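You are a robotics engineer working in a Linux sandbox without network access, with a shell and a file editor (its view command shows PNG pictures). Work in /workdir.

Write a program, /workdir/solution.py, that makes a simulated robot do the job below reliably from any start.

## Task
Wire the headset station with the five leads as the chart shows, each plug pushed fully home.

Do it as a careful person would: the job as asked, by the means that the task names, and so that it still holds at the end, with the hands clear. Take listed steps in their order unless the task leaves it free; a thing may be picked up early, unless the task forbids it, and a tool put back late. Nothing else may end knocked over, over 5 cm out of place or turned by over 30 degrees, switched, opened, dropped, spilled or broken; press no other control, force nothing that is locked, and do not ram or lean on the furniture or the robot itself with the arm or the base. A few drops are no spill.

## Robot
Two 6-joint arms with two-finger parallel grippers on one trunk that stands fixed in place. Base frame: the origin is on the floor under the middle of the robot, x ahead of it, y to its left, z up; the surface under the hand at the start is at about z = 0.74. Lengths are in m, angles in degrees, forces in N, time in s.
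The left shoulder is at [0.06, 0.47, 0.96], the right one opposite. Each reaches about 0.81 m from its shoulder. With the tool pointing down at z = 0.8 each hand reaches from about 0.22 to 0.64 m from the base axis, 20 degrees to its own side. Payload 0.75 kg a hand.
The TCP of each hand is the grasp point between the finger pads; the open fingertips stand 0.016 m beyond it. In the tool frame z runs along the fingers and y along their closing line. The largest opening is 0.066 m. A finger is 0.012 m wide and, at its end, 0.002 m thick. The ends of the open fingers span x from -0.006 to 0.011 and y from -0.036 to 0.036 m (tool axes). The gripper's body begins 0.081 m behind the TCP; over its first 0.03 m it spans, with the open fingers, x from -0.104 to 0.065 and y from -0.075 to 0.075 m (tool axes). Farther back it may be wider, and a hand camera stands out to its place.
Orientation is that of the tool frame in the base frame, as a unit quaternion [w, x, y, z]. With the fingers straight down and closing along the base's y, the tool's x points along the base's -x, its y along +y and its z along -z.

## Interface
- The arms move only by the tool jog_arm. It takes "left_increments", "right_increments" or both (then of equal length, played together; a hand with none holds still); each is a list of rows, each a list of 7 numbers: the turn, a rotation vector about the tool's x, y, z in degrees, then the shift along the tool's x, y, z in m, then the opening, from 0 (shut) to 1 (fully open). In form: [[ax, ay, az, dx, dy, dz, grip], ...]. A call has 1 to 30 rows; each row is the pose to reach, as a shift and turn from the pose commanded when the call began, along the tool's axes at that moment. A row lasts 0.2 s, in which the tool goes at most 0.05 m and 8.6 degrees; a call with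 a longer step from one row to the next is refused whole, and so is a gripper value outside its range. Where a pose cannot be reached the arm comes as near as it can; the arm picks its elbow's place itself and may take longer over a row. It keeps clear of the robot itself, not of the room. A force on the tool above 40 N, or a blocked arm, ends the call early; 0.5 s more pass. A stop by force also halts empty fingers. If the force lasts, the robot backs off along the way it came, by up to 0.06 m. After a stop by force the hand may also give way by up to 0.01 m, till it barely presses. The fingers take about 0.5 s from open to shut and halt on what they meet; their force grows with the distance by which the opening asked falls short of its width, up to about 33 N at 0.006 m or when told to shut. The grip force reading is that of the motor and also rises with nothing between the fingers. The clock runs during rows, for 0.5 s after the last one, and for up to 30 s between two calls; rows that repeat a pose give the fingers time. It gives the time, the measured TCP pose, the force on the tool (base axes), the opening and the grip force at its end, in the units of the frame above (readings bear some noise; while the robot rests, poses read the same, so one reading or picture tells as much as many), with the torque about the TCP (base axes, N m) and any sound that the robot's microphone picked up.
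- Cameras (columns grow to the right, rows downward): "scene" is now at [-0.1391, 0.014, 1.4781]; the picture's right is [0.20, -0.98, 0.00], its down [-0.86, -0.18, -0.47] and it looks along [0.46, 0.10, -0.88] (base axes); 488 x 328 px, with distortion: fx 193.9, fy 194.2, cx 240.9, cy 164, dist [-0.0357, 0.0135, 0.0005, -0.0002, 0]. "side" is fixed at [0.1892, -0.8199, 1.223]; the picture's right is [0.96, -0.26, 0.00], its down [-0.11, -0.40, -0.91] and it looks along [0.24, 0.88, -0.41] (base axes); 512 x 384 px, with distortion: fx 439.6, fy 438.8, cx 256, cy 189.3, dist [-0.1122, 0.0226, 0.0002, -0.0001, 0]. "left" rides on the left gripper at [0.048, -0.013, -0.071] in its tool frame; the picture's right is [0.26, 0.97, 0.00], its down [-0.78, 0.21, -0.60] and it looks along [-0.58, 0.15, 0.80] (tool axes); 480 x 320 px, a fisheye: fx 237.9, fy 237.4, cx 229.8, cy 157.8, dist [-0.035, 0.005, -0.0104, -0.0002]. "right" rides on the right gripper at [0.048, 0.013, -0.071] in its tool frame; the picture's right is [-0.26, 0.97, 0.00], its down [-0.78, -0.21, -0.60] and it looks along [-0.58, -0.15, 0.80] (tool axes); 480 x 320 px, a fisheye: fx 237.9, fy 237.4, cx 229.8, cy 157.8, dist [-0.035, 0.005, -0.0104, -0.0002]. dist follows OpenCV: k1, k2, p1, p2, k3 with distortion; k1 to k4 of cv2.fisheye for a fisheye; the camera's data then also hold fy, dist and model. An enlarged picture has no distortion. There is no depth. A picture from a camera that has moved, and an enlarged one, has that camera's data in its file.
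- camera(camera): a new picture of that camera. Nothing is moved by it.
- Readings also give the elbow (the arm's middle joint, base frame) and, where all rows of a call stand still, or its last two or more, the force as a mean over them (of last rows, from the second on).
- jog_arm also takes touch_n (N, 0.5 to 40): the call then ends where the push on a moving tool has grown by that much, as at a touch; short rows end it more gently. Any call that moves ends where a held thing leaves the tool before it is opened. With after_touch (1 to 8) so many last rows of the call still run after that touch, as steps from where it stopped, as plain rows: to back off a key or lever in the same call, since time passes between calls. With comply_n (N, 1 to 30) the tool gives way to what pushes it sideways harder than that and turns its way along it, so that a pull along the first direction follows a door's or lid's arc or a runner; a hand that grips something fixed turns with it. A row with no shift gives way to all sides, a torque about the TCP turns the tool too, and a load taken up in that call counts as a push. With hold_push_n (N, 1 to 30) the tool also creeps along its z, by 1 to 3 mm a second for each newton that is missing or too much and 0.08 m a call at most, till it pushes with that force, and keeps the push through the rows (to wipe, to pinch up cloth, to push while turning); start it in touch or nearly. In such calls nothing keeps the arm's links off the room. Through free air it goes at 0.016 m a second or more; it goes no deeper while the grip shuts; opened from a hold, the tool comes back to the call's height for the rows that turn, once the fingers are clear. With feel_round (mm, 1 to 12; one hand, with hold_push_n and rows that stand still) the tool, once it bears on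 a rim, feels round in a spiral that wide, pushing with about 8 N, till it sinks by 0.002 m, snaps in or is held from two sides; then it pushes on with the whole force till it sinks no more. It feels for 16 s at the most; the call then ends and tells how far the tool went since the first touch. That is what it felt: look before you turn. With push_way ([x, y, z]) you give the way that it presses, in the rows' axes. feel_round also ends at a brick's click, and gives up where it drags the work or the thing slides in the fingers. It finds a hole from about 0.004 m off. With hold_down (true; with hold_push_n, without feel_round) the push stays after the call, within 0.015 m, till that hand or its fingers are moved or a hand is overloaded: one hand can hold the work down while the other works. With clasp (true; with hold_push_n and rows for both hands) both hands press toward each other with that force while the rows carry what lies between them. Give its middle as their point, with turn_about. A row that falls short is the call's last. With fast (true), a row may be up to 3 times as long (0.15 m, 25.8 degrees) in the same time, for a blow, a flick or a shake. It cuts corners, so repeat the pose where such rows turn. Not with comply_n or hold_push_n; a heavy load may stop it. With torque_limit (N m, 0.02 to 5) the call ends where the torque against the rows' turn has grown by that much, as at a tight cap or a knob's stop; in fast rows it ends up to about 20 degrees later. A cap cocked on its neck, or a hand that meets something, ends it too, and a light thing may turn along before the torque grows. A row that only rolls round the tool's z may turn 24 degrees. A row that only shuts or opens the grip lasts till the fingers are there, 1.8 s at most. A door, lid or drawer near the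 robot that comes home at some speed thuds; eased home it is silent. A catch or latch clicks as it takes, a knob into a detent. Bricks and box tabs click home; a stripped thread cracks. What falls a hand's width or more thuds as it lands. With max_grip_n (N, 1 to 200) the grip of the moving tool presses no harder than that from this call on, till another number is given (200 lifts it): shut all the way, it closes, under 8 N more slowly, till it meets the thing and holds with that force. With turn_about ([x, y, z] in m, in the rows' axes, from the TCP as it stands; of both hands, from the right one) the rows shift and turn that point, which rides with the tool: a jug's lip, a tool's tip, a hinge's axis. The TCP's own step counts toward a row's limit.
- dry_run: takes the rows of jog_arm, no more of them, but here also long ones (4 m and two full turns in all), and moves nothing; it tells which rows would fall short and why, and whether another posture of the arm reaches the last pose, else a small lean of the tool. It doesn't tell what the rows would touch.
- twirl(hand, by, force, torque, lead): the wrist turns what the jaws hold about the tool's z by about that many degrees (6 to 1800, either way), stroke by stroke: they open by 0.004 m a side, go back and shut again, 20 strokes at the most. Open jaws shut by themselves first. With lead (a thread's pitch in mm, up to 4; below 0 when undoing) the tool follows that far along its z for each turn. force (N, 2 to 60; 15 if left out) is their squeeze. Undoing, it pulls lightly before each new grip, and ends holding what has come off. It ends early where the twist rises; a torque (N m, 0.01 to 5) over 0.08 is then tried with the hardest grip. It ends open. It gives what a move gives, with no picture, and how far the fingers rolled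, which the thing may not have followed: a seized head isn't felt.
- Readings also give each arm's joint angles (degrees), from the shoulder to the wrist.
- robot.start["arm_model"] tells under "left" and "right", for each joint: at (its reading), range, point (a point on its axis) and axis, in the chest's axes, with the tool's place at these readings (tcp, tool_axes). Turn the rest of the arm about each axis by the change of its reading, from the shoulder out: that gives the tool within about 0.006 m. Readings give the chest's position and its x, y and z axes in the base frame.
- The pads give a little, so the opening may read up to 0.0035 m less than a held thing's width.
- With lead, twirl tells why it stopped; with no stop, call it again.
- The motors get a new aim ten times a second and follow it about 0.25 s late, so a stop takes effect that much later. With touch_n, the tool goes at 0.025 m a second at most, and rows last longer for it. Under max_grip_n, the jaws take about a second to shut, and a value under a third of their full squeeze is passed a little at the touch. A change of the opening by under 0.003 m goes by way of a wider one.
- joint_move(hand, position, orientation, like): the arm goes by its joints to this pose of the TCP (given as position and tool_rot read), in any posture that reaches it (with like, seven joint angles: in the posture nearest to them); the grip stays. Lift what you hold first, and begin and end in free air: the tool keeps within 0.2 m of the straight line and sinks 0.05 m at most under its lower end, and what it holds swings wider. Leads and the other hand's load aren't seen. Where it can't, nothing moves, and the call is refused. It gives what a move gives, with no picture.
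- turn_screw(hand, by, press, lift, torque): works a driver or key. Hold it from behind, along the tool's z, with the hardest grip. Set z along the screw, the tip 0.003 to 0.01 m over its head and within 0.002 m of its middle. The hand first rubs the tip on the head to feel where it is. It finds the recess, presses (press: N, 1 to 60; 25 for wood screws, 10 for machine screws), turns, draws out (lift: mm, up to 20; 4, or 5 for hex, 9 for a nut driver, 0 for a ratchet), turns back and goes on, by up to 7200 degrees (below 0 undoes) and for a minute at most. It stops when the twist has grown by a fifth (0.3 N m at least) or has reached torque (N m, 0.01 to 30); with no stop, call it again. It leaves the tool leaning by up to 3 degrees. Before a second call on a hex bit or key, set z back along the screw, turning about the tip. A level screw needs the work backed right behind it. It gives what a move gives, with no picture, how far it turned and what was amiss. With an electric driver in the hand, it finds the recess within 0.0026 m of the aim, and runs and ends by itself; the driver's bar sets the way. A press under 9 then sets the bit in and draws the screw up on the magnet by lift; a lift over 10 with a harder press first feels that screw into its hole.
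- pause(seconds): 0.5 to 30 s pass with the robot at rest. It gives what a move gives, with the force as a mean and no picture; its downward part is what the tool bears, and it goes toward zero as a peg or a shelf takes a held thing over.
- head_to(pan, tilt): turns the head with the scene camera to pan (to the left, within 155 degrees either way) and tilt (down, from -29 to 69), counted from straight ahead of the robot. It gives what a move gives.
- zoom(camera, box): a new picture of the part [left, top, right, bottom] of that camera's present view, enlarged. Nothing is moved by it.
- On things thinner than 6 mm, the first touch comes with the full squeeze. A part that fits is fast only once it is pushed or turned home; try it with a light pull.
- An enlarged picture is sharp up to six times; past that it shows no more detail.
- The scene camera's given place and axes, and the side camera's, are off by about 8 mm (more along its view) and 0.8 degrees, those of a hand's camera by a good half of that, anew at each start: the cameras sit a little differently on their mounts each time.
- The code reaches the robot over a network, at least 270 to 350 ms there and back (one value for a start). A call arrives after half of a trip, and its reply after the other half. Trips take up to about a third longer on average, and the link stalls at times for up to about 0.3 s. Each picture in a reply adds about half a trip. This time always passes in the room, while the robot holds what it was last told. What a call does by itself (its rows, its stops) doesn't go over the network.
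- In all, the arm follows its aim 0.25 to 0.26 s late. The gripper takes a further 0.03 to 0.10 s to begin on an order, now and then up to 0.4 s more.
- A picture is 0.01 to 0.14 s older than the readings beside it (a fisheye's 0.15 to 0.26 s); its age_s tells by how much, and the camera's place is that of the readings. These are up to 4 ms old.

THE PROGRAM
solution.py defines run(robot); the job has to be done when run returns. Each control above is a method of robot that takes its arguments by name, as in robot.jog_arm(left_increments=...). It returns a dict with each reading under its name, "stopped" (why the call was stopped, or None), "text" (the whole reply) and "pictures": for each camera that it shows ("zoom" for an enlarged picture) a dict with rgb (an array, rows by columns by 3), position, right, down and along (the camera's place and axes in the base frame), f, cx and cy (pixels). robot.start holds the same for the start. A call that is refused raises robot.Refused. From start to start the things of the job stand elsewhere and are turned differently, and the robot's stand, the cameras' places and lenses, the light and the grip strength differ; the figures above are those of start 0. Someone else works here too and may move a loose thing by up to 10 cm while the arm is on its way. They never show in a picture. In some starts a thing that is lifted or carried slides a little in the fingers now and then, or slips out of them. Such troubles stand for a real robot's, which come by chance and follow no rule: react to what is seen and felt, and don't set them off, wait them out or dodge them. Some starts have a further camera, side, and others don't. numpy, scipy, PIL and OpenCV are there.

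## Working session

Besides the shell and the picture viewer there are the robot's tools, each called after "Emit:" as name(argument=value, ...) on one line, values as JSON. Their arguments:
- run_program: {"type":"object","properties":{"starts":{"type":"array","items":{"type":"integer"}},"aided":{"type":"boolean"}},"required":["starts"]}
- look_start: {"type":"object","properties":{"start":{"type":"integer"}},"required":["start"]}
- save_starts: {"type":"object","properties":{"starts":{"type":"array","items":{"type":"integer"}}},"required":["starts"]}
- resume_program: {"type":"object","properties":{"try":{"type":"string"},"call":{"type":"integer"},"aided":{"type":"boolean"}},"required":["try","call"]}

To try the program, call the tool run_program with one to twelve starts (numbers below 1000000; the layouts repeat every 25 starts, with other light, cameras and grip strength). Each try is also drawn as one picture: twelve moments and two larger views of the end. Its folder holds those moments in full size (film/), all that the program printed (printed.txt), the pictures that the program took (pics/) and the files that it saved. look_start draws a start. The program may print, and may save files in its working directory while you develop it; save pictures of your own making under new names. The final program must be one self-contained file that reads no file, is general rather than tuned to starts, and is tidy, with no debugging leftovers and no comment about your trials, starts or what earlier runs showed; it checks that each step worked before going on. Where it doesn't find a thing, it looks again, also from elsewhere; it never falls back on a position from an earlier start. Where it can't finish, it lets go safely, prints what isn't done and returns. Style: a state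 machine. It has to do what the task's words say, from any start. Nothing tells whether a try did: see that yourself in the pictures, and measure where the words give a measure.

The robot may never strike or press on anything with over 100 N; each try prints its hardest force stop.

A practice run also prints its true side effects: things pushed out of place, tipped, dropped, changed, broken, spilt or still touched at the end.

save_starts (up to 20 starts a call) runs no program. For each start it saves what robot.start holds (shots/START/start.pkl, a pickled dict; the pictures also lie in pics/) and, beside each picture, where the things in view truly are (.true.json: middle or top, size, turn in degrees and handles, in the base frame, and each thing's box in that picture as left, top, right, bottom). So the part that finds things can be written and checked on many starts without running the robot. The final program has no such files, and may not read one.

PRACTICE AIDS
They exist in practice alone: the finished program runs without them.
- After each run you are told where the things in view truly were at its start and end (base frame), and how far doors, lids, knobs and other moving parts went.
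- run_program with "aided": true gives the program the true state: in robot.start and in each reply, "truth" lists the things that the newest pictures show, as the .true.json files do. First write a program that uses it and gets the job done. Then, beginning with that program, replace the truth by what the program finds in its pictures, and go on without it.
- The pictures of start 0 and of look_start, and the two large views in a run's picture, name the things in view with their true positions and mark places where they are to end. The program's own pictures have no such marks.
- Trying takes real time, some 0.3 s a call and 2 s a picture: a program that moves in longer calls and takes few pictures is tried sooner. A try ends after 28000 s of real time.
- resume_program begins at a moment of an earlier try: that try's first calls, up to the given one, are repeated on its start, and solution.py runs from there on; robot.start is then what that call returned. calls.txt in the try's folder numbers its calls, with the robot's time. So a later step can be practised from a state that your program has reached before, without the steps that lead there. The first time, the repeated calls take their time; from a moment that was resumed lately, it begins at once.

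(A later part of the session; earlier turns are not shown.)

```bash
cd /workdir; cat src/60_plan.py; sed -n 1,230p src/70_wiring.py
```

```text
# ---------------------------------------------------------------------------------------------
# Planning: which hand takes a plug, how it holds it, and where it brings it
# ---------------------------------------------------------------------------------------------

TILTS = range(-24, 43, 3)
OVERSHOOT = 4 * MM        # how far beyond home a plug is commanded; the soft arm turns it into some 20 N
LEAD_SPAN = 0.27          # a plug is put down no farther than this from its seated other end


@dataclass(frozen=True)
class Hold:
    side: str
    tilt: float           # degrees by which the fingers lean toward the plug's tip
    back: float           # where they cross the plug, as a share of its body from the front

    def tool(self, plug):
        """The tool in the plug's frame, the fingertips just clear of what the plug lies on."""
        tilt = math.radians(self.tilt)
        height = 5 * abs(math.sin(tilt)) + 0.7 - plug.body[2] / 2
        fingertips = np.array([-self.back * plug.body[0] - height * math.tan(tilt), 0, height]) * MM
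        return aim(fingertips, 0, self.tilt) @ pose([0, 0, -0.016])


@functools.cache
def hand_points(opening):
    """Points on the surface of a hand that is open by so many mm, in the tool frame."""
    shares = np.linspace(0, 1, 9)[:, None, None]
    finger = (FINGER[:4] * (1 - shares) + FINGER[4:] * shares).reshape(-1, 3)
    body = box(np.linspace(-104, 65, 7), np.linspace(-75, 75, 7), (-81, -111)) * MM
    return np.vstack([*fingers(opening * MM, (finger, KNUCKLE)), body, box((35, 62), (-25, 25), [-68]) * MM])


def pose_cost(station, side, tool, opening, apart_from=None):
    """How awkward a tool pose is, for the arm and for what stands near; infinite if it won't do."""
    cost = strain(side, tool)
    if cost == math.inf:
        return cost
    room = station.clearance(apply(tool, hand_points(opening)), apart_from)
    return cost + max(1 - room / (8 * MM), 0) ** 2 if room > 1 * MM else math.inf


def hold_cost(station, socket, hold, placed):
    return pose_cost(station, hold.side, placed @ hold.tool(socket.plug), socket.plug.body[1] + 10, socket)


def holds():
    """All ways to hold a plug, each after a small cost for how far it is from the best."""
    return [(((tilt - 21) / 45) ** 2 + abs(back - 0.55), Hold(side, tilt, back))
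            for side in SIDE for tilt in TILTS for back in (0.55, 0.72)]


def seating_costs(station, socket):
    """The holds with which a plug can be pushed into a socket, and their costs."""
    pushed = pose([OVERSHOOT, 0, 0])
    costs = {hold: cost + hold_cost(station, socket, hold, station.home(socket) @ pose([1 * MM, 0, 0]))
             + strain(hold.side, station.home(socket) @ pushed @ hold.tool(socket.plug)) / 4
             for cost, hold in holds() if hold.tilt > 0}
    return {hold: cost for hold, cost in costs.items() if cost < math.inf}


@dataclass
class Plan:
    cost: float
    hold: Hold
    spot: np.ndarray      # where the plug is put down on the way; None if it goes to its socket


def direct_plans(station, socket, lying, seating):
    plans = [Plan(cost + hold_cost(station, socket, hold, lying), hold, None) for hold, cost in seating.items()]
    return [plan for plan in plans if plan.cost < math.inf]


def relay_plans(station, socket, lying, seating, tables):
    """Plans that put the plug down on a clear spot from which a hand can bring it to its socket."""
    plug, home = socket.plug, station.home(socket)
    picks = [(cost + hold_cost(station, socket, hold, lying), hold) for cost, hold in holds()]
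    picks = [(cost, hold) for cost, hold in picks if cost < math.inf]
    room = box(np.arange(-56, 15, 3), np.arange(-21, 22, 3), [0]) * MM
    plans = []
    for x, y in itertools.product(np.arange(0.36, station.lane() - 0.02, 0.02), np.arange(-0.42, 0.5, 0.02)):
        spot = pose([x, y, TABLE + plug.body[2] / 2 * MM])
        if partner(socket) in station.filled and distance(spot, station.home(partner(socket))) > LEAD_SPAN:
            continue
        onward = min([cost + strain(hold.side, spot @ hold.tool(plug)) for hold, cost in seating.items()
                      if hold.tilt % 2 == 0] + [6.0])
        there, hold = min(((cost + strain(hold.side, spot @ hold.tool(plug)), hold) for cost, hold in picks),
                          key=lambda item: item[0], default=(math.inf, None))
        if there < math.inf and hold_cost(station, socket, hold, spot) < math.inf:
            clutter = max(table.clutter(apply(spot, room)) for table in tables)
            way = distance(lying, spot) + distance(spot, home)
            plans.append(Plan(there + onward + 4 * clutter + way, hold, spot))
    return plans


def finger_gaps(table, plug, lying, hold):
    """For the right and the left finger: the gap to the plug at which it meets least, and how much it meets."""
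    half, length = plug.body[1] / 2, -hold.back * plug.body[0]
    result = []
    for side in (-1, 1):
        def met(gap):
            swept = box(length + np.arange(-8, 7, 1.5), side * (half + np.arange(1.2, gap + 3.1, 0.6)), [0])
            return table.clutter(apply(lying, swept * MM))

        result.append(min((met(gap) * (gap + 2) / 6 + 0.02 * (5 - gap), gap) for gap in (1.8, 3, 5))[::-1])
    return result


# ---------------------------------------------------------------------------------------------
# The job, as a state machine: each state returns the next one
# ---------------------------------------------------------------------------------------------

ORDER = ("yellow", "black", "white", "red", "blue")
CRUISE = 0.86             # height of an empty hand's TCP on its way
CARRY = 0.812             # the same with a plug
PATIENCE = 8              # setbacks before a socket is given up


def up(millimetres):
    return pose([0, 0, millimetres * MM])


def ahead(millimetres):
    return pose([millimetres * MM, 0, 0])


def parking(side):
    return aim([0.25, 0.45 * SIDE[side], 1.0], 0, 10)


class Wiring:
    def __init__(self, robot):
        self.robot = robot
        self.hands = {side: Hand(robot, side) for side in SIDE}
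        self.head = self.station = None
        self.tables = []                          # the head's latest views of the table
        self.setbacks = Counter()                 # for each socket
        self.relays = Counter()                   # for each socket: how often its plug was put down on the way
        self.empty_places = []                    # (plug, place) where a hand has looked in vain
        self.checked = set()                      # sockets seen to be right since the last plug was moved
        self.socket = self.plan = self.lying = None
        self.held = None                          # the pose of the plug in the tool frame
        self.sighted = None                       # which hand has last measured which socket
        self.pushes = 0                           # with the plug now held

    def run(self):
        state = self.calibrate
        while state is not None:
            state = state()

    # ----- helpers

    @property
    def hand(self):
        return self.hands[self.plan.hold.side]

    def park(self, *sides):
        for side in sides:
            hand = self.hands[side]
            if distance(hand.pose, parking(side)) > 0.03:
                hand.travel(parking(side), CRUISE, 0.045)

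    def use(self, side):
        """One hand, with the other out of its way."""
        self.park(*(other for other in SIDE if other != side))
        return self.hands[side]

    def setback(self, what):
        self.setbacks[self.socket] += 1
        print(f"{self.socket}: {what}")

    def open_sockets(self):
        return [socket for socket in CHART if socket not in self.station.filled and socket.device in self.station.found
                and self.setbacks[socket] < PATIENCE]

    def viewpoint(self, target, sides=tuple(SIDE)):
        """The easiest hand and tool pose for a look at a front from above and before it."""
        options = [(side, aim(target[:3, 3] + [-back, 0, 0.065], 0, tilt), abs(tilt - 24) / 60 + 8 * (back - 0.03))
                   for side in sides for tilt in range(12, 41, 4) for back in (0.03, 0.05)]
        return min(options, key=lambda option: option[2] + pose_cost(self.station, *option[:2], 66))[:2]

    def see_front(self, hand, device, port, sure, size, masked=()):
        """Looks at a port and measures the front it is in. Returns the view and the fit, None if there is none."""
        front = self.station.fronts[device]
        view = hand.look(apply(front, [0, port.y * MM, 0.004]), size)
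        seated = [self.station.home(socket) for socket in self.station.filled if socket.device == device]
        fingers_only = view.hidden
        view.hidden = fingers_only | view.covered([apply(inverse(view.pose) @ home, box(*envelope(HDMI).T))
                                                   for home in [*seated, *masked]], view.f / 60)
        fit = fit_face(view, device, port, inverse(view.pose) @ front, sure)
        view.hidden = fingers_only
        if fit is not None:
            at_port = pose([0, port.y * MM, 0])
            measured = levelled(hand.set_upright(fit) @ at_port)
            if device in self.station.found:
                trust = 1 / (1 + (fit.sigma[5] / math.radians(0.7)) ** 2)
                measured = pose(measured[:3, 3], turn("z", heading(front) + trust * (heading(measured) - heading(front))))
            self.station.locate(device, measured @ inverse(at_port))
            view.pose = hand.pose @ hand.mount
        return view, fit

    def see_lying(self, size, within):
        """Looks for the plug near where it is thought to lie. Returns what the view shows of the table, or None."""
        plug, hand = self.socket.plug, self.hand
        view = hand.look(middle_of(plug, self.lying), size)
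        table = Tabletop(view, self.station, 0.2)
        found = [(score - 5 * miss, placed) for score, placed in table.plugs(self.socket.colour, plug)
                 if (miss := np.linalg.norm(middle_of(plug, placed) - middle_of(plug, self.lying))) < within]
        for _, placed in sorted(found, key=lambda item: -item[0])[:3]:
            fit = fit_lying(view, plug, placed)
            if fit is not None:
                self.lying = fit
                return table
        return None

    def see_held(self):
        """Measures the plug in the fingers and, where it shows between them, the socket. False if the plug is gone."""
        plug, hand, socket = self.socket.plug, self.hand, self.socket
        if abs(hand.width - plug.body[1] * MM) > 3 * MM:
            return False
        view = hand.look(apply(hand.pose @ self.held, [-0.004, 0, 0]), 170)
        fit = fit_held(view, plug, inverse(hand.mount), self.held)
        if fit is not None:
            self.held = hand.mount @ fit.pose
        view.hidden |= view.covered([apply(inverse(hand.mount) @ self.held, solid) for solid in plug_solids(plug)], view.f / 120)
        place = fit_port(view, socket.device, socket.port, inverse(view.pose) @ self.station.fronts[socket.device])
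        if place is not None:
            shift = apply(view.pose, place) - self.station.home(socket)[:3, 3]
            self.station.fronts[socket.device] = pose(shift) @ self.station.fronts[socket.device]
        return True

    def make_plan(self, socket, lying, keep=None):
        """The best plan for a plug that lies there, or None. A plan to keep wins where it is nearly as good."""
        def rank(plan):
            kept = keep is not None and (plan.hold.side, plan.spot is None) == (keep.hold.side, keep.spot is None)
            return plan.cost + (plan.spot is not None) * (1 + self.relays[socket]) - 0.5 * kept

        seating = seating_costs(self.station, socket)
        plans = direct_plans(self.station, socket, lying, seating)
        if min(map(rank, plans), default=math.inf) > min(seating.values(), default=0) + 1 + self.relays[socket]:
            plans += relay_plans(self.station, socket, lying, seating, self.tables)
        return min(plans, key=rank) if plans and seating else None

    def let_go(self):
        """Opens the fingers a little and lifts them clear."""
        hand = self.hand
        hand.grip(max(hand.opening, hand.width + 9 * MM))
        hand.move(up(22) @ hand.pose @ up(-12), 0.008)
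        self.held = None

    # ----- states

    def calibrate(self):
        """Each hand finds out where its camera sits, from a view of its fingers against the table."""
        for side, hand in self.hands.items():
            hand.opening = FULL_OPENING
            hand.swing_to(parking(side))
            for x, y in ((0.31, 0.42), (0.36, 0.47), (0.33, 0.3)):
                hand.travel(aim([x, y * SIDE[side], 0.84], 0, -5), CRUISE)
                view = hand.look(hand.pose[:3, 3], 300)
                view.hidden[:] = 0
                mount = fit_mount(view, hand.mount, hand.width)
                if mount is not None:
                    hand.mount = mount
                    break
            self.park(side)
        return self.find_devices

    def find_devices(self):
        """The head finds the row; the hands measure each front in it."""
        for pan, tilt in ((0, 48), (0, 42), (12, 52), (-12, 52)):
            self.head = Head(self.robot, pan, tilt)
            middle = find_link_unit(self.head.wide)
            if middle is not None:
                break
        else:
            print("The link unit is nowhere to be seen.")
            return None
        self.station = Station(middle)
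        link, waiting = DEVICES["link unit"], list(DEVICES.values())
        order = [2, 1, 0, 3, 4] if middle[1] > 0 else [2, 3, 4, 1, 0]
        for device in (waiting[index] for index in order):
            port = device.ports[len(device.ports) // 2]
            for shift in ((0, 0, 0), (-0.02, 0.03, 0.01), (-0.02, -0.03, 0.01), (-0.04, 0, 0.03)):
                side, tool = self.viewpoint(pose(shift) @ self.station.fronts[device] @ pose([-0.01, port.y * MM, 0.01]))
                hand = self.use(side)
                hand.travel(tool, CRUISE)
                if self.see_front(hand, device, port, False, 250)[1] is not None:
                    break
        if link in self.station.found:
            self.head.align(middle, apply(self.station.fronts[link], case(link).mean(axis=0)))
        return self.survey

    def survey(self):
        """With both hands out of the picture, the head looks over the table."""
        if not self.open_sockets():
            return self.check_all
        self.park(*SIDE)
        y = self.station.fronts[DEVICES["link unit"]][1, 3]
        self.tables = [Tabletop(self.head.look([0.41, y + shift, TABLE], 0.62), self.station, 0.275) for shift in (0.24, -0.24)]
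        return self.choose

    def choose(self):
        """Picks the next socket and the plug for it: a lead that is begun comes first."""
        sockets = self.open_sockets()
        first = min(sockets, key=lambda socket: (self.setbacks[socket] // 3, partner(socket) not in self.station.filled,
                                                 not self.relays[socket], ORDER.index(socket.colour)))
        ends = [socket for socket in sockets if socket.colour == first.colour]
        jobs = []
        for socket, lying in self.pair_up(ends):
            plan = self.make_plan(socket, lying)
            if plan is not None:
                clutter = max(sum(met for _, met in finger_gaps(table, socket.plug, lying, plan.hold)) for table in self.tables)
                way = distance(lying, self.station.home(socket)) + distance(lying, self.station.home(partner(socket)))
                jobs.append((plan.cost + (plan.spot is not None) + clutter + 3 * way + self.setbacks[socket], socket, lying, plan))
        if not jobs:
            self.socket = first
            return self.search
        _, self.socket, self.lying, self.plan = min(jobs, key=lambda job: job[0])
        return self.sight_socket

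    def pair_up(self, ends):
        """For the open sockets of one lead, the poses of the plugs that the latest views show for them."""
        found = {}
        for plug in {socket.plug for socket in ends}:
            seen = distinct([item for table in self.tables for item in table.plugs(ends[0].colour, plug)], plug)
            found[plug] = [placed for _, placed in seen if not any(
                kind == plug and np.linalg.norm(middle_of(plug, placed) - place) < 12 * MM for kind, place in self.empty_places)]
        if len(found) == 2:
            large, small = sorted(found, key=lambda plug: -plug.body[1])
            found[small] = [placed for placed in found[small] if not any(
                np.linalg.norm(middle_of(small, placed) - middle_of(large, other)) < 9 * MM for other in found[large][:1])]
            return [(socket, found[socket.plug][0]) for socket in ends if found[socket.plug]]
        return list(zip(ends, sorted(found[ends[0].plug][:len(ends)], key=lambda placed: -placed[1, 3])))

    def search(self):
        """No plug is in sight, or none can be taken: the hands look over the table from above."""
        self.setback("no plug to be had in the views so far")
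```

```bash
cd /workdir; sed -n 231,410p src/70_wiring.py; cat src/90_run.py; cat xlib4.py exp.py mkexp.sh summ.py dev.py mont.py
```

```text
        self.empty_places = self.empty_places if self.setbacks[self.socket] % 2 else []
        middle = self.station.fronts[DEVICES["link unit"]][1, 3]
        self.tables = []
        for y in middle + np.arange(0.39, -0.4, -0.13):
            hand = self.use("left" if y > 0 else "right")
            hand.opening = FULL_OPENING
            hand.travel(aim([0.36 + 0.03 * (self.setbacks[self.socket] % 3), y, 0.92], 0, 0), CRUISE)
            self.tables.append(Tabletop(hand.look([0.37, y, TABLE], 290), self.station, 0.2))
        return self.choose if self.open_sockets() else self.check_all

    def sight_socket(self):
        """The open hand measures the socket from the posture in which it will bring the plug."""
        socket, hold = self.socket, self.plan.hold
        hand = self.use(hold.side)
        if self.plan.spot is not None or self.sighted == (hold.side, socket):
            return self.sight_plug
        hand.opening = 0.05
        for shift in ((-0.035, 0, 0.022), (-0.05, 0, 0.04)):
            hand.travel(pose(shift) @ self.station.home(socket) @ hold.tool(socket.plug), CRUISE)
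            if any(self.see_front(hand, socket.device, socket.port, sure, 200)[1] for sure in (True, False)):
                self.sighted = (hold.side, socket)
                return self.sight_plug
        self.setback("the socket can't be made out")
        return self.survey

    def sight_plug(self):
        """From above the plug the hand measures how it lies, and the plan is made again for that."""
        plug, hand = self.socket.plug, self.hand
        hand.opening = 0.06
        hand.travel(up(70) @ levelled(self.lying) @ self.plan.hold.tool(plug), CRUISE)
        thought = middle_of(plug, self.lying)
        if self.see_lying(240, 0.12) is None:
            self.empty_places.append((plug, thought))
            self.setback("no such plug where it seemed to lie")
            return self.survey
        plan = self.make_plan(self.socket, self.lying, self.plan)
        if plan is None:
            self.setback("the plug can't be reached")
            return self.survey
        changed = (plan.hold.side, plan.spot is None) != (self.plan.hold.side, self.plan.spot is None)
        self.plan = plan
        return self.sight_socket if changed else self.grasp

    def grasp(self):
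        """A last look from close above; then the fingers go down on both sides of the plug and shut."""
        plug, hand, hold = self.socket.plug, self.hand, self.plan.hold
        hand.opening = (plug.body[1] + 22) * MM
        above = up(27) @ levelled(self.lying) @ hold.tool(plug)
        if distance(hand.pose, above) > 0.06 or np.abs(backward(hold.side, above) - hand.joints).max() > 25:
            hand.travel(above, CRUISE)
        else:
            hand.move(above, 0.012)
        table = self.see_lying(170, 0.02)
        if table is None:
            self.setback("the plug is no longer there")
            return self.survey
        (right, _), (left, _) = finger_gaps(table, plug, self.lying, hold)
        hand.opening = (plug.body[1] + right + left) * MM
        goal = self.lying @ pose([0, (left - right) / 2 * MM, 0]) @ hold.tool(plug)
        hand.follow(line(hand.pose, up(14) @ goal, 0.006) + line(up(14) @ goal, up(9) @ goal, 0.003))
        for _ in range(2):
            hand.move(goal, 0.004)
            if (hand.pose - goal)[2, 3] < 1.2 * MM:
                break
        if (hand.pose - goal)[2, 3] > 3.5 * MM:
            self.setback("the fingers don't get down beside the plug")
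            self.let_go()
            return self.survey
        self.checked.clear()
        lying = inverse(hand.pose) @ self.lying
        hand.grip(0, 5)
        if abs(hand.width - (plug.body[1] - 0.9) * MM) > 1.8 * MM:
            self.setback("the fingers have not shut on the plug's sides")
            self.let_go()
            return self.survey
        self.held = squared(lying)
        self.pushes = 0
        return self.carry

    def carry(self):
        """Draws the plug back from the devices, lifts it, and brings it before its socket or over its spot."""
        plug, hand, spot = self.socket.plug, self.hand, self.plan.spot
        in_lane = pose([min(self.station.lane() - (hand.pose @ self.held)[0, 3], 0), 0, 0]) @ hand.pose
        hand.follow(line(hand.pose, up(6) @ hand.pose, 0.003) + line(up(6) @ hand.pose, up(16) @ in_lane, 0.01), False)
        if spot is not None:
            hand.travel(up(8) @ spot @ inverse(self.held), CARRY, 0.022)
            return self.put_down
        before = self.station.home(self.socket) @ ahead(-plug.tip[0] - 22) @ inverse(self.held)
        hand.travel(up(4) @ ahead(-16) @ before, CARRY, 0.022)
        hand.move(before, 0.004)
        return self.align

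    def put_down(self):
        hand = self.hand
        hand.move(up(1) @ self.plan.spot @ inverse(self.held), 0.003, False)
        self.let_go()
        self.relays[self.socket] += 1
        self.empty_places = []
        return self.survey

    def align(self):
        """Brings the tip to just before the socket, by what the camera sees of both."""
        plug, hand = self.socket.plug, self.hand
        for look in range(5):
            if not self.see_held():
                self.setback("the plug has slipped out of the fingers")
                self.let_go()
                return self.survey
            home, tip = self.station.home(self.socket), ahead(plug.tip[0])
            miss = (inverse(home) @ hand.pose @ self.held @ tip)[:3, 3] / MM
            if look and miss[0] > -7 and np.hypot(*miss[1:]) < 0.6 + 0.15 * look:
                break
            ready = home @ ahead(-plug.tip[0] - 4) @ inverse(self.held)
            if miss[0] > -12:
                hand.move(ahead(-14) @ hand.pose, 0.005)
            run_up = ahead(-9) @ ready
            hand.follow(line(hand.pose, run_up, 0.004) + line(run_up, ready, 0.003))
        return self.push

    def push(self):
        """Enters the tip lightly; if it goes in, pushes on till the plug snaps home."""
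        plug, hand, home = self.socket.plug, self.hand, self.station.home(self.socket)
        hand.heard = ""
        self.pushes += 1

        def press(depth):
            hand.move(home @ ahead(depth) @ inverse(self.held), 0.002, False)
            return (inverse(home) @ hand.pose @ self.held)[0, 3] / MM

        entered = press(4.5 - plug.tip[0]) > 2.2 - plug.tip[0]
        for extra in (0, 2.5) if entered else ():
            press(OVERSHOOT / MM + extra)
            if "snap" in hand.heard:
                return self.release
        if self.pushes >= 5:
            return self.release if entered else self.give_back
        hand.move(home @ ahead(-plug.tip[0] - 20) @ inverse(self.held), 0.004)
        return self.align

    def give_back(self):
        """The plug doesn't go in as it is held: it is put down to be taken anew."""
        self.setback("the plug doesn't enter")
        hand, plug = self.hand, self.socket.plug
        hand.move(ahead(-45) @ hand.pose, 0.008)
        plans = [plan for plan in relay_plans(self.station, self.socket, hand.pose @ self.held,
                                              seating_costs(self.station, self.socket), self.tables)
                 if plan.hold.side == hand.side and strain(hand.side, plan.spot @ inverse(self.held)) < math.inf]
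        below = levelled(hand.pose @ self.held)
        below[2, 3] = TABLE + plug.body[2] / 2 * MM
        self.plan.spot = min(plans, key=lambda plan: plan.cost).spot if plans else ahead(-20) @ below
        self.sighted = None
        return self.carry

    def release(self):
        self.let_go()
        self.station.filled.add(self.socket)
        self.empty_places = []
        return self.inspect

    def inspect(self):
        """Looks whether the plug's body lies against the front."""
        socket = self.socket
        side, tool = self.viewpoint(self.station.home(socket) @ pose([0.005, 0, -0.008]), [self.plan.hold.side])
        hand = self.use(side)
        hand.opening = 0.06
        hand.travel(tool, CRUISE - 0.03)
        view, face = self.see_front(hand, socket.device, socket.port, True, 190)
        gap = None if face is None else seated_gap(view, socket.plug, face.pose @ pose([0, socket.port.y * MM, 0]))
        self.checked.add(socket)
        return self.survey

    def check_all(self):
        self.park(*SIDE)
        return None


def run(robot):
    Wiring(robot).run()


# ======================= dev logging =======================
import pickle, os, time, sys
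np.set_printoptions(precision=1,suppress=True,linewidth=200)
def six(T): return step_of(T)/spread(1,1)
def say(*a):
    with open('out.txt','a') as f: print(*a,file=f)
_print=print
def print(*a,**k):
    if 'file' not in k: say('!!',*a)
    _print(*a,**k)
G={}
class Spy:
    def __init__(s,robot): s.r=robot; s.start=robot.start; s.Refused=robot.Refused; s.n=0; s.calls=0; s.truth=robot.start.get('truth'); s.last=robot.start; s.tag=''; s.fn=None
    def __getattr__(s,name):
        f=getattr(s.r,name)
        def call(**kw):
            r=f(**kw); s.calls+=1
            if name=='zoom':
                s.n+=1; os.makedirs('v',exist_ok=True); s.truth=r.get('truth'); s.fn=f'v/{s.n:03d}_{kw["camera"][0]}_{s.tag}'; s.pic=r['pictures']['zoom']
                cv2.imwrite(s.fn+'.jpg',s.pic['rgb'][:,:,::-1],[1,96]); G['over']=None
            elif 'left_position' in r: s.last=r
            ex=[l for l in r['text'].split('\n') if 'heard' in l or 'reach' in l or 'stop' in l and not l.startswith('stops so')]
            if ex or r.get('stopped'): say('   >>',s.calls,name,r.get('stopped'),ex)
            return r
        return call
def overlay(view,P,col):
    R=G['R']
    if G.get('over') is None: G['over']=np.clip(view.rgb*1.4,0,255).astype(np.uint8)[...,::-1].copy()
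    for u,w in view.project(P):
        if abs(u)<5000 and abs(w)<5000: cv2.circle(G['over'],(int(u*16),int(w*16)),8,col,-1,cv2.LINE_AA,4)
    cv2.imwrite(R.fn+'_o.jpg',G['over'],[1,92])
def keep(name,view,*args):
    v={k:x for k,x in vars(view).items() if k not in('rgb','smooth','grey','hidden')}; v['hidden']=np.packbits(view.hidden>0)
    with open(G['R'].fn+'.pkl','ab') as f: pickle.dump((name,v,[getattr(a,'name',getattr(a,'label',a)) for a in args],G['R'].truth),f)
def wrap(name,after):
    f=globals()[name]
    def g(*a,**k):
        r=f(*a,**k)
        try: after(r,*a,**k)
        except Exception as e: say('logfail',name,repr(e))
        return r
    globals()[name]=g
def _face(r,view,device,port,starts,expected,sigma):
    keep('face',view,device,port,expected,sigma); at=pose([0,port.y*MM,0])
    say('     face',G['R'].n,device.name,port.label,'%.2f'%r.share,r.count,'d',six(inverse(expected@at)@r.pose@at),'sg',r.sigma/spread(1,1),'at',six(view.pose@r.pose@at)); overlay(view,apply(r.pose,face_edges(device).points[::2]),(0,255,0))
wrap('fit_round_port',_face)
def _best(r,fits): G['best']=r
wrap('best_fit',_best)
def _pl(r,*a): G['best']=r
wrap('fit_plug',_pl)
def near_truth(plug,P):
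    T=[t for t in (G['R'].truth or []) if 'plug' in t['name']]
    if not T: return ''
    m=apply(P,[(plug.tip[0]-BOOT[0]-plug.body[0])/2*MM,0,0]); t=min(T,key=lambda t:np.linalg.norm(m-t['centre']))
    return f"true {t['name']} d{(m-t['centre'])/MM} yaw {wrapped(heading(P)-t['yaw']-90):.0f} tilt {t['tilt']}"
def _lying(r,view,plug,placed):
    f=G['best']; keep('lying',view,plug,placed); say('     lying',G['R'].n,plug.name,'%.2f'%f.share,f.count,six(view.pose@f.pose),'OK' if r is not None else 'NO',near_truth(plug,view.pose@f.pose)); overlay(view,apply(f.pose,plug_edges(view,plug,f.pose).points),(255,0,255) if r is not None else (0,0,255))
wrap('fit_lying',_lying)
def _held(r,view,plug,tool,held):
    f=G['best']; keep('held',view,plug,tool,held); say('     held',G['R'].n,plug.name,'%.2f'%f.share,f.count,'d',six(inverse(tool@held)@f.pose),'sg',f.sigma/spread(1,1),'OK' if r is not None else 'NO'); overlay(view,apply(f.pose,plug_edges(view,plug,f.pose).points),(255,0,255))
wrap('fit_held',_held)
def _gap(r,view,plug,home):
    f=G['best']; keep('gap',view,plug,home); say('     gap',G['R'].n,plug.name,'%.2f'%f.share,f.count,six(inverse(home)@f.pose),r); overlay(view,apply(f.pose,plug_edges(view,plug,f.pose).points),(255,0,255))
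wrap('seated_gap',_gap)
wrap('fit_mount',lambda r,view,told,width: say('     mount',None if r is None else (r-told)[:3,3]/MM))
wrap('finger_gaps',lambda r,t,*a: say('     gaps',np.round(r,2).tolist()) if G['R'].tag=='grasp' else None)
_follow=Arm.follow
def follow(s,path,free=True):
    d=_follow(s,path,free)
    if G['R'].tag in G.get('verbose',('grasp','align','push','put_down')): say('       move',G['R'].calls,s.side[0],'err',(s.pose-path[-1])[:3,3]/MM,six(inverse(path[-1])@s.pose)[3:],'F',np.array(G['R'].last[s.side+'_wrist_force']),'w %.1f'%(s.width/MM))
    return d
Arm.follow=follow
def snapshot(W,name):
    def strip(o): return {k:v for k,v in vars(o).items() if k not in('robot','hands','head','tables','wide')}
    def enc(x):
        if isinstance(x,Socket): return ('#S',CHART.index(x))
        if isinstance(x,Device): return ('#D',x.name)
        if isinstance(x,Plug): return ('#P',x.name)
        if isinstance(x,(Station,Plan,Hold)): return ('#O',type(x).__name__,enc(vars(x)))
        if isinstance(x,dict): return ('#d',type(x).__name__,[(enc(k),enc(v)) for k,v in x.items()])
        if isinstance(x,(list,tuple,set)): return ('#l',type(x).__name__,[enc(v) for v in x])
        return x
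    os.makedirs('s',exist_ok=True)
    pickle.dump(dict(W=enc(strip(W)),H={h:enc(strip(a)) for h,a in W.hands.items()},head=None if W.head is None else W.head.pose,calls=W.robot.calls,n=W.robot.n,state=name),open(f's/{W.robot.calls}.pkl','wb'))
def dec(x):
    if not(isinstance(x,tuple) and x and isinstance(x[0],str) and x[0][:1]=='#'): return x
    if x[0]=='#S': return CHART[x[1]]
    if x[0]=='#D': return DEVICES[x[1]]
    if x[0]=='#P': return {p.name:p for p in(USB_A,USB_C,HDMI,RJ45,BARREL)}[x[1]]
    if x[0]=='#O': o=object.__new__(globals()[x[1]]); o.__dict__.update(dec(x[2])); return o
    if x[0]=='#d': return {'dict':dict,'Counter':Counter}[x[1]]({dec(k):dec(v) for k,v in x[2]})
    return {'list':list,'tuple':tuple,'set':set}[x[1]](dec(v) for v in x[2])
def restore(R,f,cls=None):
    d=pickle.load(open(f,'rb')); s0=pickle.load(open(os.path.dirname(f)+'/start.pkl','rb')); R.start=s0
    W=(cls or Wiring)(R); W.__dict__.update(dec(d['W']))
    for h in SIDE: W.hands[h].__dict__.update(dec(d['H'][h]))
    if d['head'] is not None: W.head=Head.__new__(Head); W.head.robot=R; W.head.pose=d['head']
    R.calls=d['calls']; R.n=d['n']; return W,getattr(W,d['state'])
def traced(W,state,stop=lambda W,name:False):
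    R=W.robot; t0=time.time(); os.makedirs('s',exist_ok=True); pickle.dump(R.start,open('s/start.pkl','wb'))
    while state is not None:
        name=state.__name__; R.tag=name; snapshot(W,name)
        if stop(W,name): break
        info=''
        if name in('sight_socket','grasp'): info=f"{W.socket} {W.plan.hold} cost {W.plan.cost:.2f} spot {None if W.plan.spot is None else W.plan.spot[:2,3]/MM} lying {W.lying[:3,3]/MM} {heading(W.lying):.0f}"
        say(f'[{R.calls} t{R.last["clock"]:.0f} r{time.time()-t0:.0f}]',name,info)
        state=state()
    say('END',R.calls,R.last['clock'],time.time()-t0)
def begin(robot):
    R=G['R']=Spy(robot); return R
def run(robot):
    W=Wiring(begin(robot)); traced(W,W.calibrate,lambda W,n:n=='survey' and sum(W.setbacks.values())>=7)
cat src/*.py xlib4.py exp.py > solution.py
import sys,re,glob
for d in sorted(sum([glob.glob(f'runs/{a}*') for a in sys.argv[1:]],[])):
    L=open(d+'/out.txt').read().split('\n'); print('==',d); cur=''
    for l in L:
        m=re.match(r'\[(\d+) t(\d+) r(\d+)\] (\w+) ?(.*)',l)
        if m:
            c,t,r,s,i=m.groups()
            if s=='grasp':
                if cur: print(cur)
                i=re.sub(r"Hold\(side='(.)\w+', tilt=(\S+), back=(\S+)\)",r'\1 \2 \3',i).replace(' lead,','').replace('spot None ','')
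                cur=f'{c}: {re.sub(" +"," ",i)} |'
            elif s in('align','push','put_down','give_back','search','release'): cur+=' '+s[:4]
        elif l.startswith('     held'): cur+='.' if 'OK' in l else 'x'
        elif l.startswith('     gap '): w=l.split(); cur+=f' gap#{w[1]} {w[3]} '+(w[-1] if w[-1]=='None' else '%.1f'%float(w[-1]))
        elif l.startswith('!!'): cur+='\n    '+l
        elif l.startswith('   >>'): cur+=' <'+re.sub(r".*jog_arm (None )?",'',l).replace("['heard: ",'').replace("']",'')[:90]+'>'
        elif l.startswith(('END','logfail')): cur+='\n'+l
    print(cur)
import glob,pickle,time,sys,os
for _f in sorted(glob.glob('/workdir/src/*.py')): exec(compile(open(_f).read(),_f,'exec'))
from mont import mont
np.set_printoptions(precision=2,suppress=True,linewidth=200)
def load(f): return pickle.load(open(f,'rb'))
def six(T): return step_of(T)/spread(1,1)
def bgr(v,gain=1.4): return np.clip(v.rgb*gain,0,255).astype(np.uint8)[...,::-1].copy()
def draw(im,v,P,col=(0,255,0),k=1):
    for u,w in v.project(P):
        if abs(u)<5000 and abs(w)<5000: cv2.circle(im,(int(((u+.5)*k-.5)*16),int(((w+.5)*k-.5)*16)),8,col,-1,cv2.LINE_AA,4)
import sys, cv2, numpy as np, os
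def mont(files,out,cols=3,h=480,label=True):
    ims=[]
    for f in files:
        im=cv2.imread(f) if isinstance(f,str) else f
        im=cv2.resize(im,(int(im.shape[1]*h/im.shape[0]),h),interpolation=cv2.INTER_AREA if im.shape[0]>h else cv2.INTER_CUBIC)
        if label and isinstance(f,str): cv2.putText(im,os.path.basename(f)[:-4],(4,14),0,0.45,(0,255,255),1)
        ims.append(im)
    rows=[np.hstack(ims[i:i+cols]) for i in range(0,len(ims),cols)]
    W=max(r.shape[1] for r in rows)
    cv2.imwrite(out,np.vstack([np.pad(r,((0,0),(0,W-r.shape[1]),(0,0))) for r in rows]))
if __name__=='__main__':
    mont(sys.argv[4:],sys.argv[1],int(sys.argv[2]),int(sys.argv[3]))
```

```bash
cd /workdir; python3 summ.py 016; ls runs/016_start3 runs/016_start3/v | head -40
```

```text
== runs/016_start0
28: yellow router LAN r 15 0.55 cost 0.10 lying [ 450.4 -134.8 748.7] -1 | alig... push <snap> rele gap#17 0.94 -0.5
57: yellow mini computer LAN r 18 0.55 cost 0.10 lying [ 416.5 -160.3 745.4] 70 | alig.. push <snap> rele gap#25 0.94 -0.1
81: black link unit VIDEO l 42 0.55 cost 0.75 lying [472.4 111.4 748.8] 14 |
    !! black lead, link unit VIDEO: the fingers don't get down beside the plug
95: black mini computer VIDEO r 42 0.72 cost 1.48 lying [498.3 109.5 746. ] 27 |
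    !! black lead, mini computer VIDEO: the plug is no longer there
104: black link unit VIDEO l 42 0.55 cost 0.75 lying [473.4 111.7 747.7] 14 | alig..... push alig.. push <stopped in row 9 (left hand): the force on the tool passed its limit at 40 N (the readings> alig..... push alig..... push alig..... push <stopped in row 8 (left hand): the force on the tool passed its limit at 40 N (the readings> <stopped in row 6 (left hand): the force on the tool passed its limit at 40 N (the readings> rele gap#63 0.57 None
195: black mini computer VIDEO r 42 0.55 cost 1.06 lying [496.2 110.3 744.3] 38 | alig..... push <snap> rele gap#74 0.70 -0.1
231: white charger INPUT l 18 0.55 cost 0.34 lying [434.7 2.9 744.1] 20 | aligx.... push <snap> rele gap#85 0.96 -0.6
268: white power supply USB l 15 0.55 cost 0.04 lying [415.1 109.3 743.8] -54 | alig..... push alig..... push alig..... push alig..... push alig..... push give
    !! white lead, power supply USB: the plug doesn't enter put_
369: white power supply USB l 15 0.55 cost 0.04 lying [467.4 164.3 744.8] -36 | alig.... push alig..... push <snap> rele gap#130 0.95 0.1
411: red power supply DC r 18 0.55 cost 0.52 spot [420. 0.] lying [ 496.9 -289.8 747.9] -14 | put_
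428: red power supply DC l 18 0.55 cost 0.31 lying [423.1 10.4 748. ] 29 |
    !! red lead, power supply DC: the fingers don't get down beside the plug
440: red power supply DC l 18 0.55 cost 0.32 lying [422.9 10.1 747.7] 29 |
    !! red lead, power supply DC: the fingers don't get down beside the plug
452: red power supply DC l 18 0.55 cost 0.31 lying [422.9 10.6 748. ] 29 |
    !! red lead, power supply DC: the fingers don't get down beside the plug
464: red power supply DC l 18 0.55 cost 0.31 lying [423.1 10.3 748. ] 29 |
    !! red lead, power supply DC: the fingers don't get down beside the plug
END 471 1020.2 737.9920768737793
== runs/016_start14
38: yellow router LAN r 15 0.55 cost 0.18 lying [ 443.8 -215.8 750.3] 14 | alig... push <snap> rele gap#21 0.95 -0.4
66: black link unit VIDEO l 42 0.55 cost 1.19 lying [422.5 71.4 749.5] -24 | alig..... push <stopped in row 8 (left hand): the force on the tool passed its limit at 40 N (the readings> <stopped in row 8 (left hand): the force on the tool passed its limit at 40 N (the readings> <stopped in row 3 (left hand): the force on the tool passed its limit at 40 N (the readings> alig..... push alig..... push <['left hand out of reach, approached as far as the arm can: row 3 (row 3: joint 2 at its e> <['left hand out of reach, approached as far as the arm can: row 4 (row 4: joint 2 at its e> alig.. <['left hand out of reach, approached as far as the arm can: row 6 (row 6: joint 2 at its e>... push <['left hand out of reach, approached as far as the arm can: row 5 (row 5: joint 2 at its e> alig.. <['left hand out of reach, approached as far as the arm can: row 7 (row 7: joint 2 at its e>... push <['left hand out of reach, approached as far as the arm can: row 5 (row 5: joint 2 at its e> give
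    !! black lead, link unit VIDEO: the plug doesn't enter put_
169: black link unit VIDEO l 42 0.55 cost 0.87 lying [400.8 22.7 750.7] -19 | alig..... push alig... push <stopped in row 6 (left hand): the force on the tool passed its limit at 40 N (the readings> <stopped in row 7 (left hand): the force on the tool passed its limit at 40 N (the readings> alig..... push alig..... push alig..... push give
    !! black lead, link unit VIDEO: the plug doesn't enter put_
265: black link unit VIDEO r 39 0.55 cost 0.50 lying [453.3 75.6 749.9] 21 |
    !! black lead, link unit VIDEO: the plug is no longer there
    !! white lead, charger INPUT: no such plug where it seemed to lie
281: white power supply USB l 27 0.55 cost 0.13 lying [520.3 39.3 745.3] 3 |
    !! white lead, power supply USB: the fingers don't get down beside the plug
293: white power supply USB l 27 0.55 cost 0.13 lying [519.2 43.7 746.4] 7 |
    !! white lead, power supply USB: the fingers don't get down beside the plug
307: white charger INPUT l 18 0.55 cost 0.17 lying [507.7 40.8 746.7] 4 |
    !! white lead, charger INPUT: the plug is no longer there
END 309 682.1 487.18994069099426
== runs/016_start3
28: yellow router LAN r 18 0.55 cost 0.09 lying [398.7 -45.5 746.3] -28 | alig.... push <snap> rele gap#18 0.94 -0.6
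60: yellow mini computer LAN r 18 0.55 cost 0.12 lying [384. -80.8 748.6] 60 | alig... push <snap> rele gap#27 0.94 -0.2
88: black link unit VIDEO l 18 0.72 cost 0.58 lying [473.8 188.4 745.1] -38 | alig... push alig.. push alig... push alig... push alig..... push give
    !! black lead, link unit VIDEO: the plug doesn't enter put_
155: black link unit VIDEO l 21 0.55 cost 0.00 lying [433.2 157.1 743.2] 14 | alig..... push alig.. push alig.. push alig.... push alig..... push give
    !! black lead, link unit VIDEO: the plug doesn't enter put_
227: black mini computer VIDEO r 15 0.55 cost 1.06 lying [363.4 44.6 746. ] -23 | alig.. push <snap> rele gap#79 0.90 -0.4
    !! black lead, link unit VIDEO: no such plug where it seemed to lie
260: white power supply USB l 15 0.55 cost 0.04 lying [393.5 107.5 744.6] 14 |
    !! white lead, power supply USB: the fingers don't get down beside the plug
    !! white lead, charger INPUT: no such plug where it seemed to lie
    !! white lead, charger INPUT: no such plug where it seemed to lie
286: white power supply USB l 15 0.55 cost 0.05 lying [394.7 103.6 744.6] 13 | alig... push <snap> rele gap#104 0.97 0.2
315: white charger INPUT l 12 0.55 cost 0.22 lying [396. 111.3 741.5] -85 | alig.... push alig..... push alig... push alig.... push <snap> rele gap#126 0.95 -0.4
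384: red power supply DC r 9 0.55 cost 0.60 spot [360. -20.] lying [ 418.6 -209.2 747.3] 15 | put_
399: red link unit DC r 18 0.55 cost 0.28 spot [360. 0.] lying [428.7 -37.5 746.5] 45 | put_
417: red link unit DC l 12 0.55 cost 0.27 lying [329.1 10.7 746. ] 66 |
    !! red lead, link unit DC: the fingers don't get down beside the plug
END 424 947.0 720.109002828598
== runs/016_start6
28: yellow mini computer LAN r 21 0.55 cost 0.00 lying [480.9 -43.2 748.4] 26 | alig.. push <snap> rele gap#16 0.94 0.1
52: yellow router LAN r 18 0.55 cost 0.01 lying [499.3 -95.7 748. ] 32 | alig..... push <snap> rele gap#27 0.93 -0.7
89: black link unit VIDEO l 15 0.55 cost 0.08 lying [478.9 218. 746.5] -19 | alig.. push <snap> rele gap#35 0.90 -0.7
112: black mini computer VIDEO l 21 0.55 cost 0.37 spot [420. 0.] lying [496.2 187.6 740.3] 45 |
    !! black lead, mini computer VIDEO: the fingers don't get down beside the plug
124: black mini computer VIDEO l 21 0.55 cost 0.37 spot [420. 0.] lying [495.8 187.2 740.9] 45 | put_
142: black mini computer VIDEO r 3 0.55 cost 1.79 lying [416. -15.9 751.7] -71 | aligxx.. push alig..... push <stopped in row 5 (right hand): the force on the tool passed its limit at 40 N (the reading> <stopped in row 4 (right hand): the force on the tool passed its limit at 40 N (the reading> alig. <stopped in row 4 (right hand): the force on the tool passed its limit at 40 N (the reading>.... push alig.... push <snap> rele gap#67 0.79 -0.7
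220: white charger INPUT l 15 0.55 cost 0.07 lying [443.1 110.8 741.1] 29 | alig.... push <snap> rele gap#77 0.94 0.4
251: white power supply USB l 12 0.55 cost 0.11 lying [431.5 234.8 744.3] -56 | alig... push <snap> rele gap#86 0.95 0.9
276: red power supply DC r 15 0.55 cost 0.49 spot [400. 0.] lying [ 429.9 -168.6 747.5] 11 | put_
295: red power supply DC l 3 0.72 cost 1.59 lying [413.5 -2.8 745.5] 43 | alig.. push alig..... push <snap> rele gap#103 0.93 0.0
334: red link unit DC l 21 0.55 cost 0.00 lying [384.7 5.4 747. ] -78 | alig.. push <snap> rele gap#111 0.96 -0.1
360: blue link unit USB l 30 0.55 cost 0.91 lying [441.6 422.6 747. ] 14 | alig.. push <snap> rele gap#119 0.95 -0.2
384: blue mini computer USB l 21 0.55 cost 0.44 spot [420. 0.] lying [411.9 274.2 744.7] 60 | put_
    !! blue lead, mini computer USB: no such plug where it seemed to lie
    !! blue lead, mini computer USB: no such plug where it seemed to lie
    !! blue lead, mini computer USB: no such plug where it seemed to lie
    !! blue lead, mini computer USB: no such plug where it seemed to lie
    !! blue lead, mini computer USB: no such plug where it seemed to lie
    !! blue lead, mini computer USB: no such plug where it seemed to lie
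END 444 1031.8 694.0918393135071
runs/016_start3:
calls.txt
film
film.png
out.txt
pics
printed.txt
s
solution.py
v

runs/016_start3/v:
001_l_calibrate.jpg
002_r_calibrate.jpg
003_s_find_devices.jpg
004_l_find_devices.jpg
004_l_find_devices.pkl
004_l_find_devices_o.jpg
005_l_find_devices.jpg
005_l_find_devices.pkl
005_l_find_devices_o.jpg
006_l_find_devices.jpg
006_l_find_devices.pkl
006_l_find_devices_o.jpg
007_r_find_devices.jpg
007_r_find_devices.pkl
007_r_find_devices_o.jpg
008_r_find_devices.jpg
008_r_find_devices.pkl
008_r_find_devices_o.jpg
009_s_survey.jpg
010_s_survey.jpg
011_r_sight_socket.jpg
011_r_sight_socket.pkl
011_r_sight_socket_o.jpg
012_r_sight_plug.jpg
012_r_sight_plug.pkl
012_r_sight_plug_o.jpg
013_r_grasp.jpg
013_r_grasp.pkl
```

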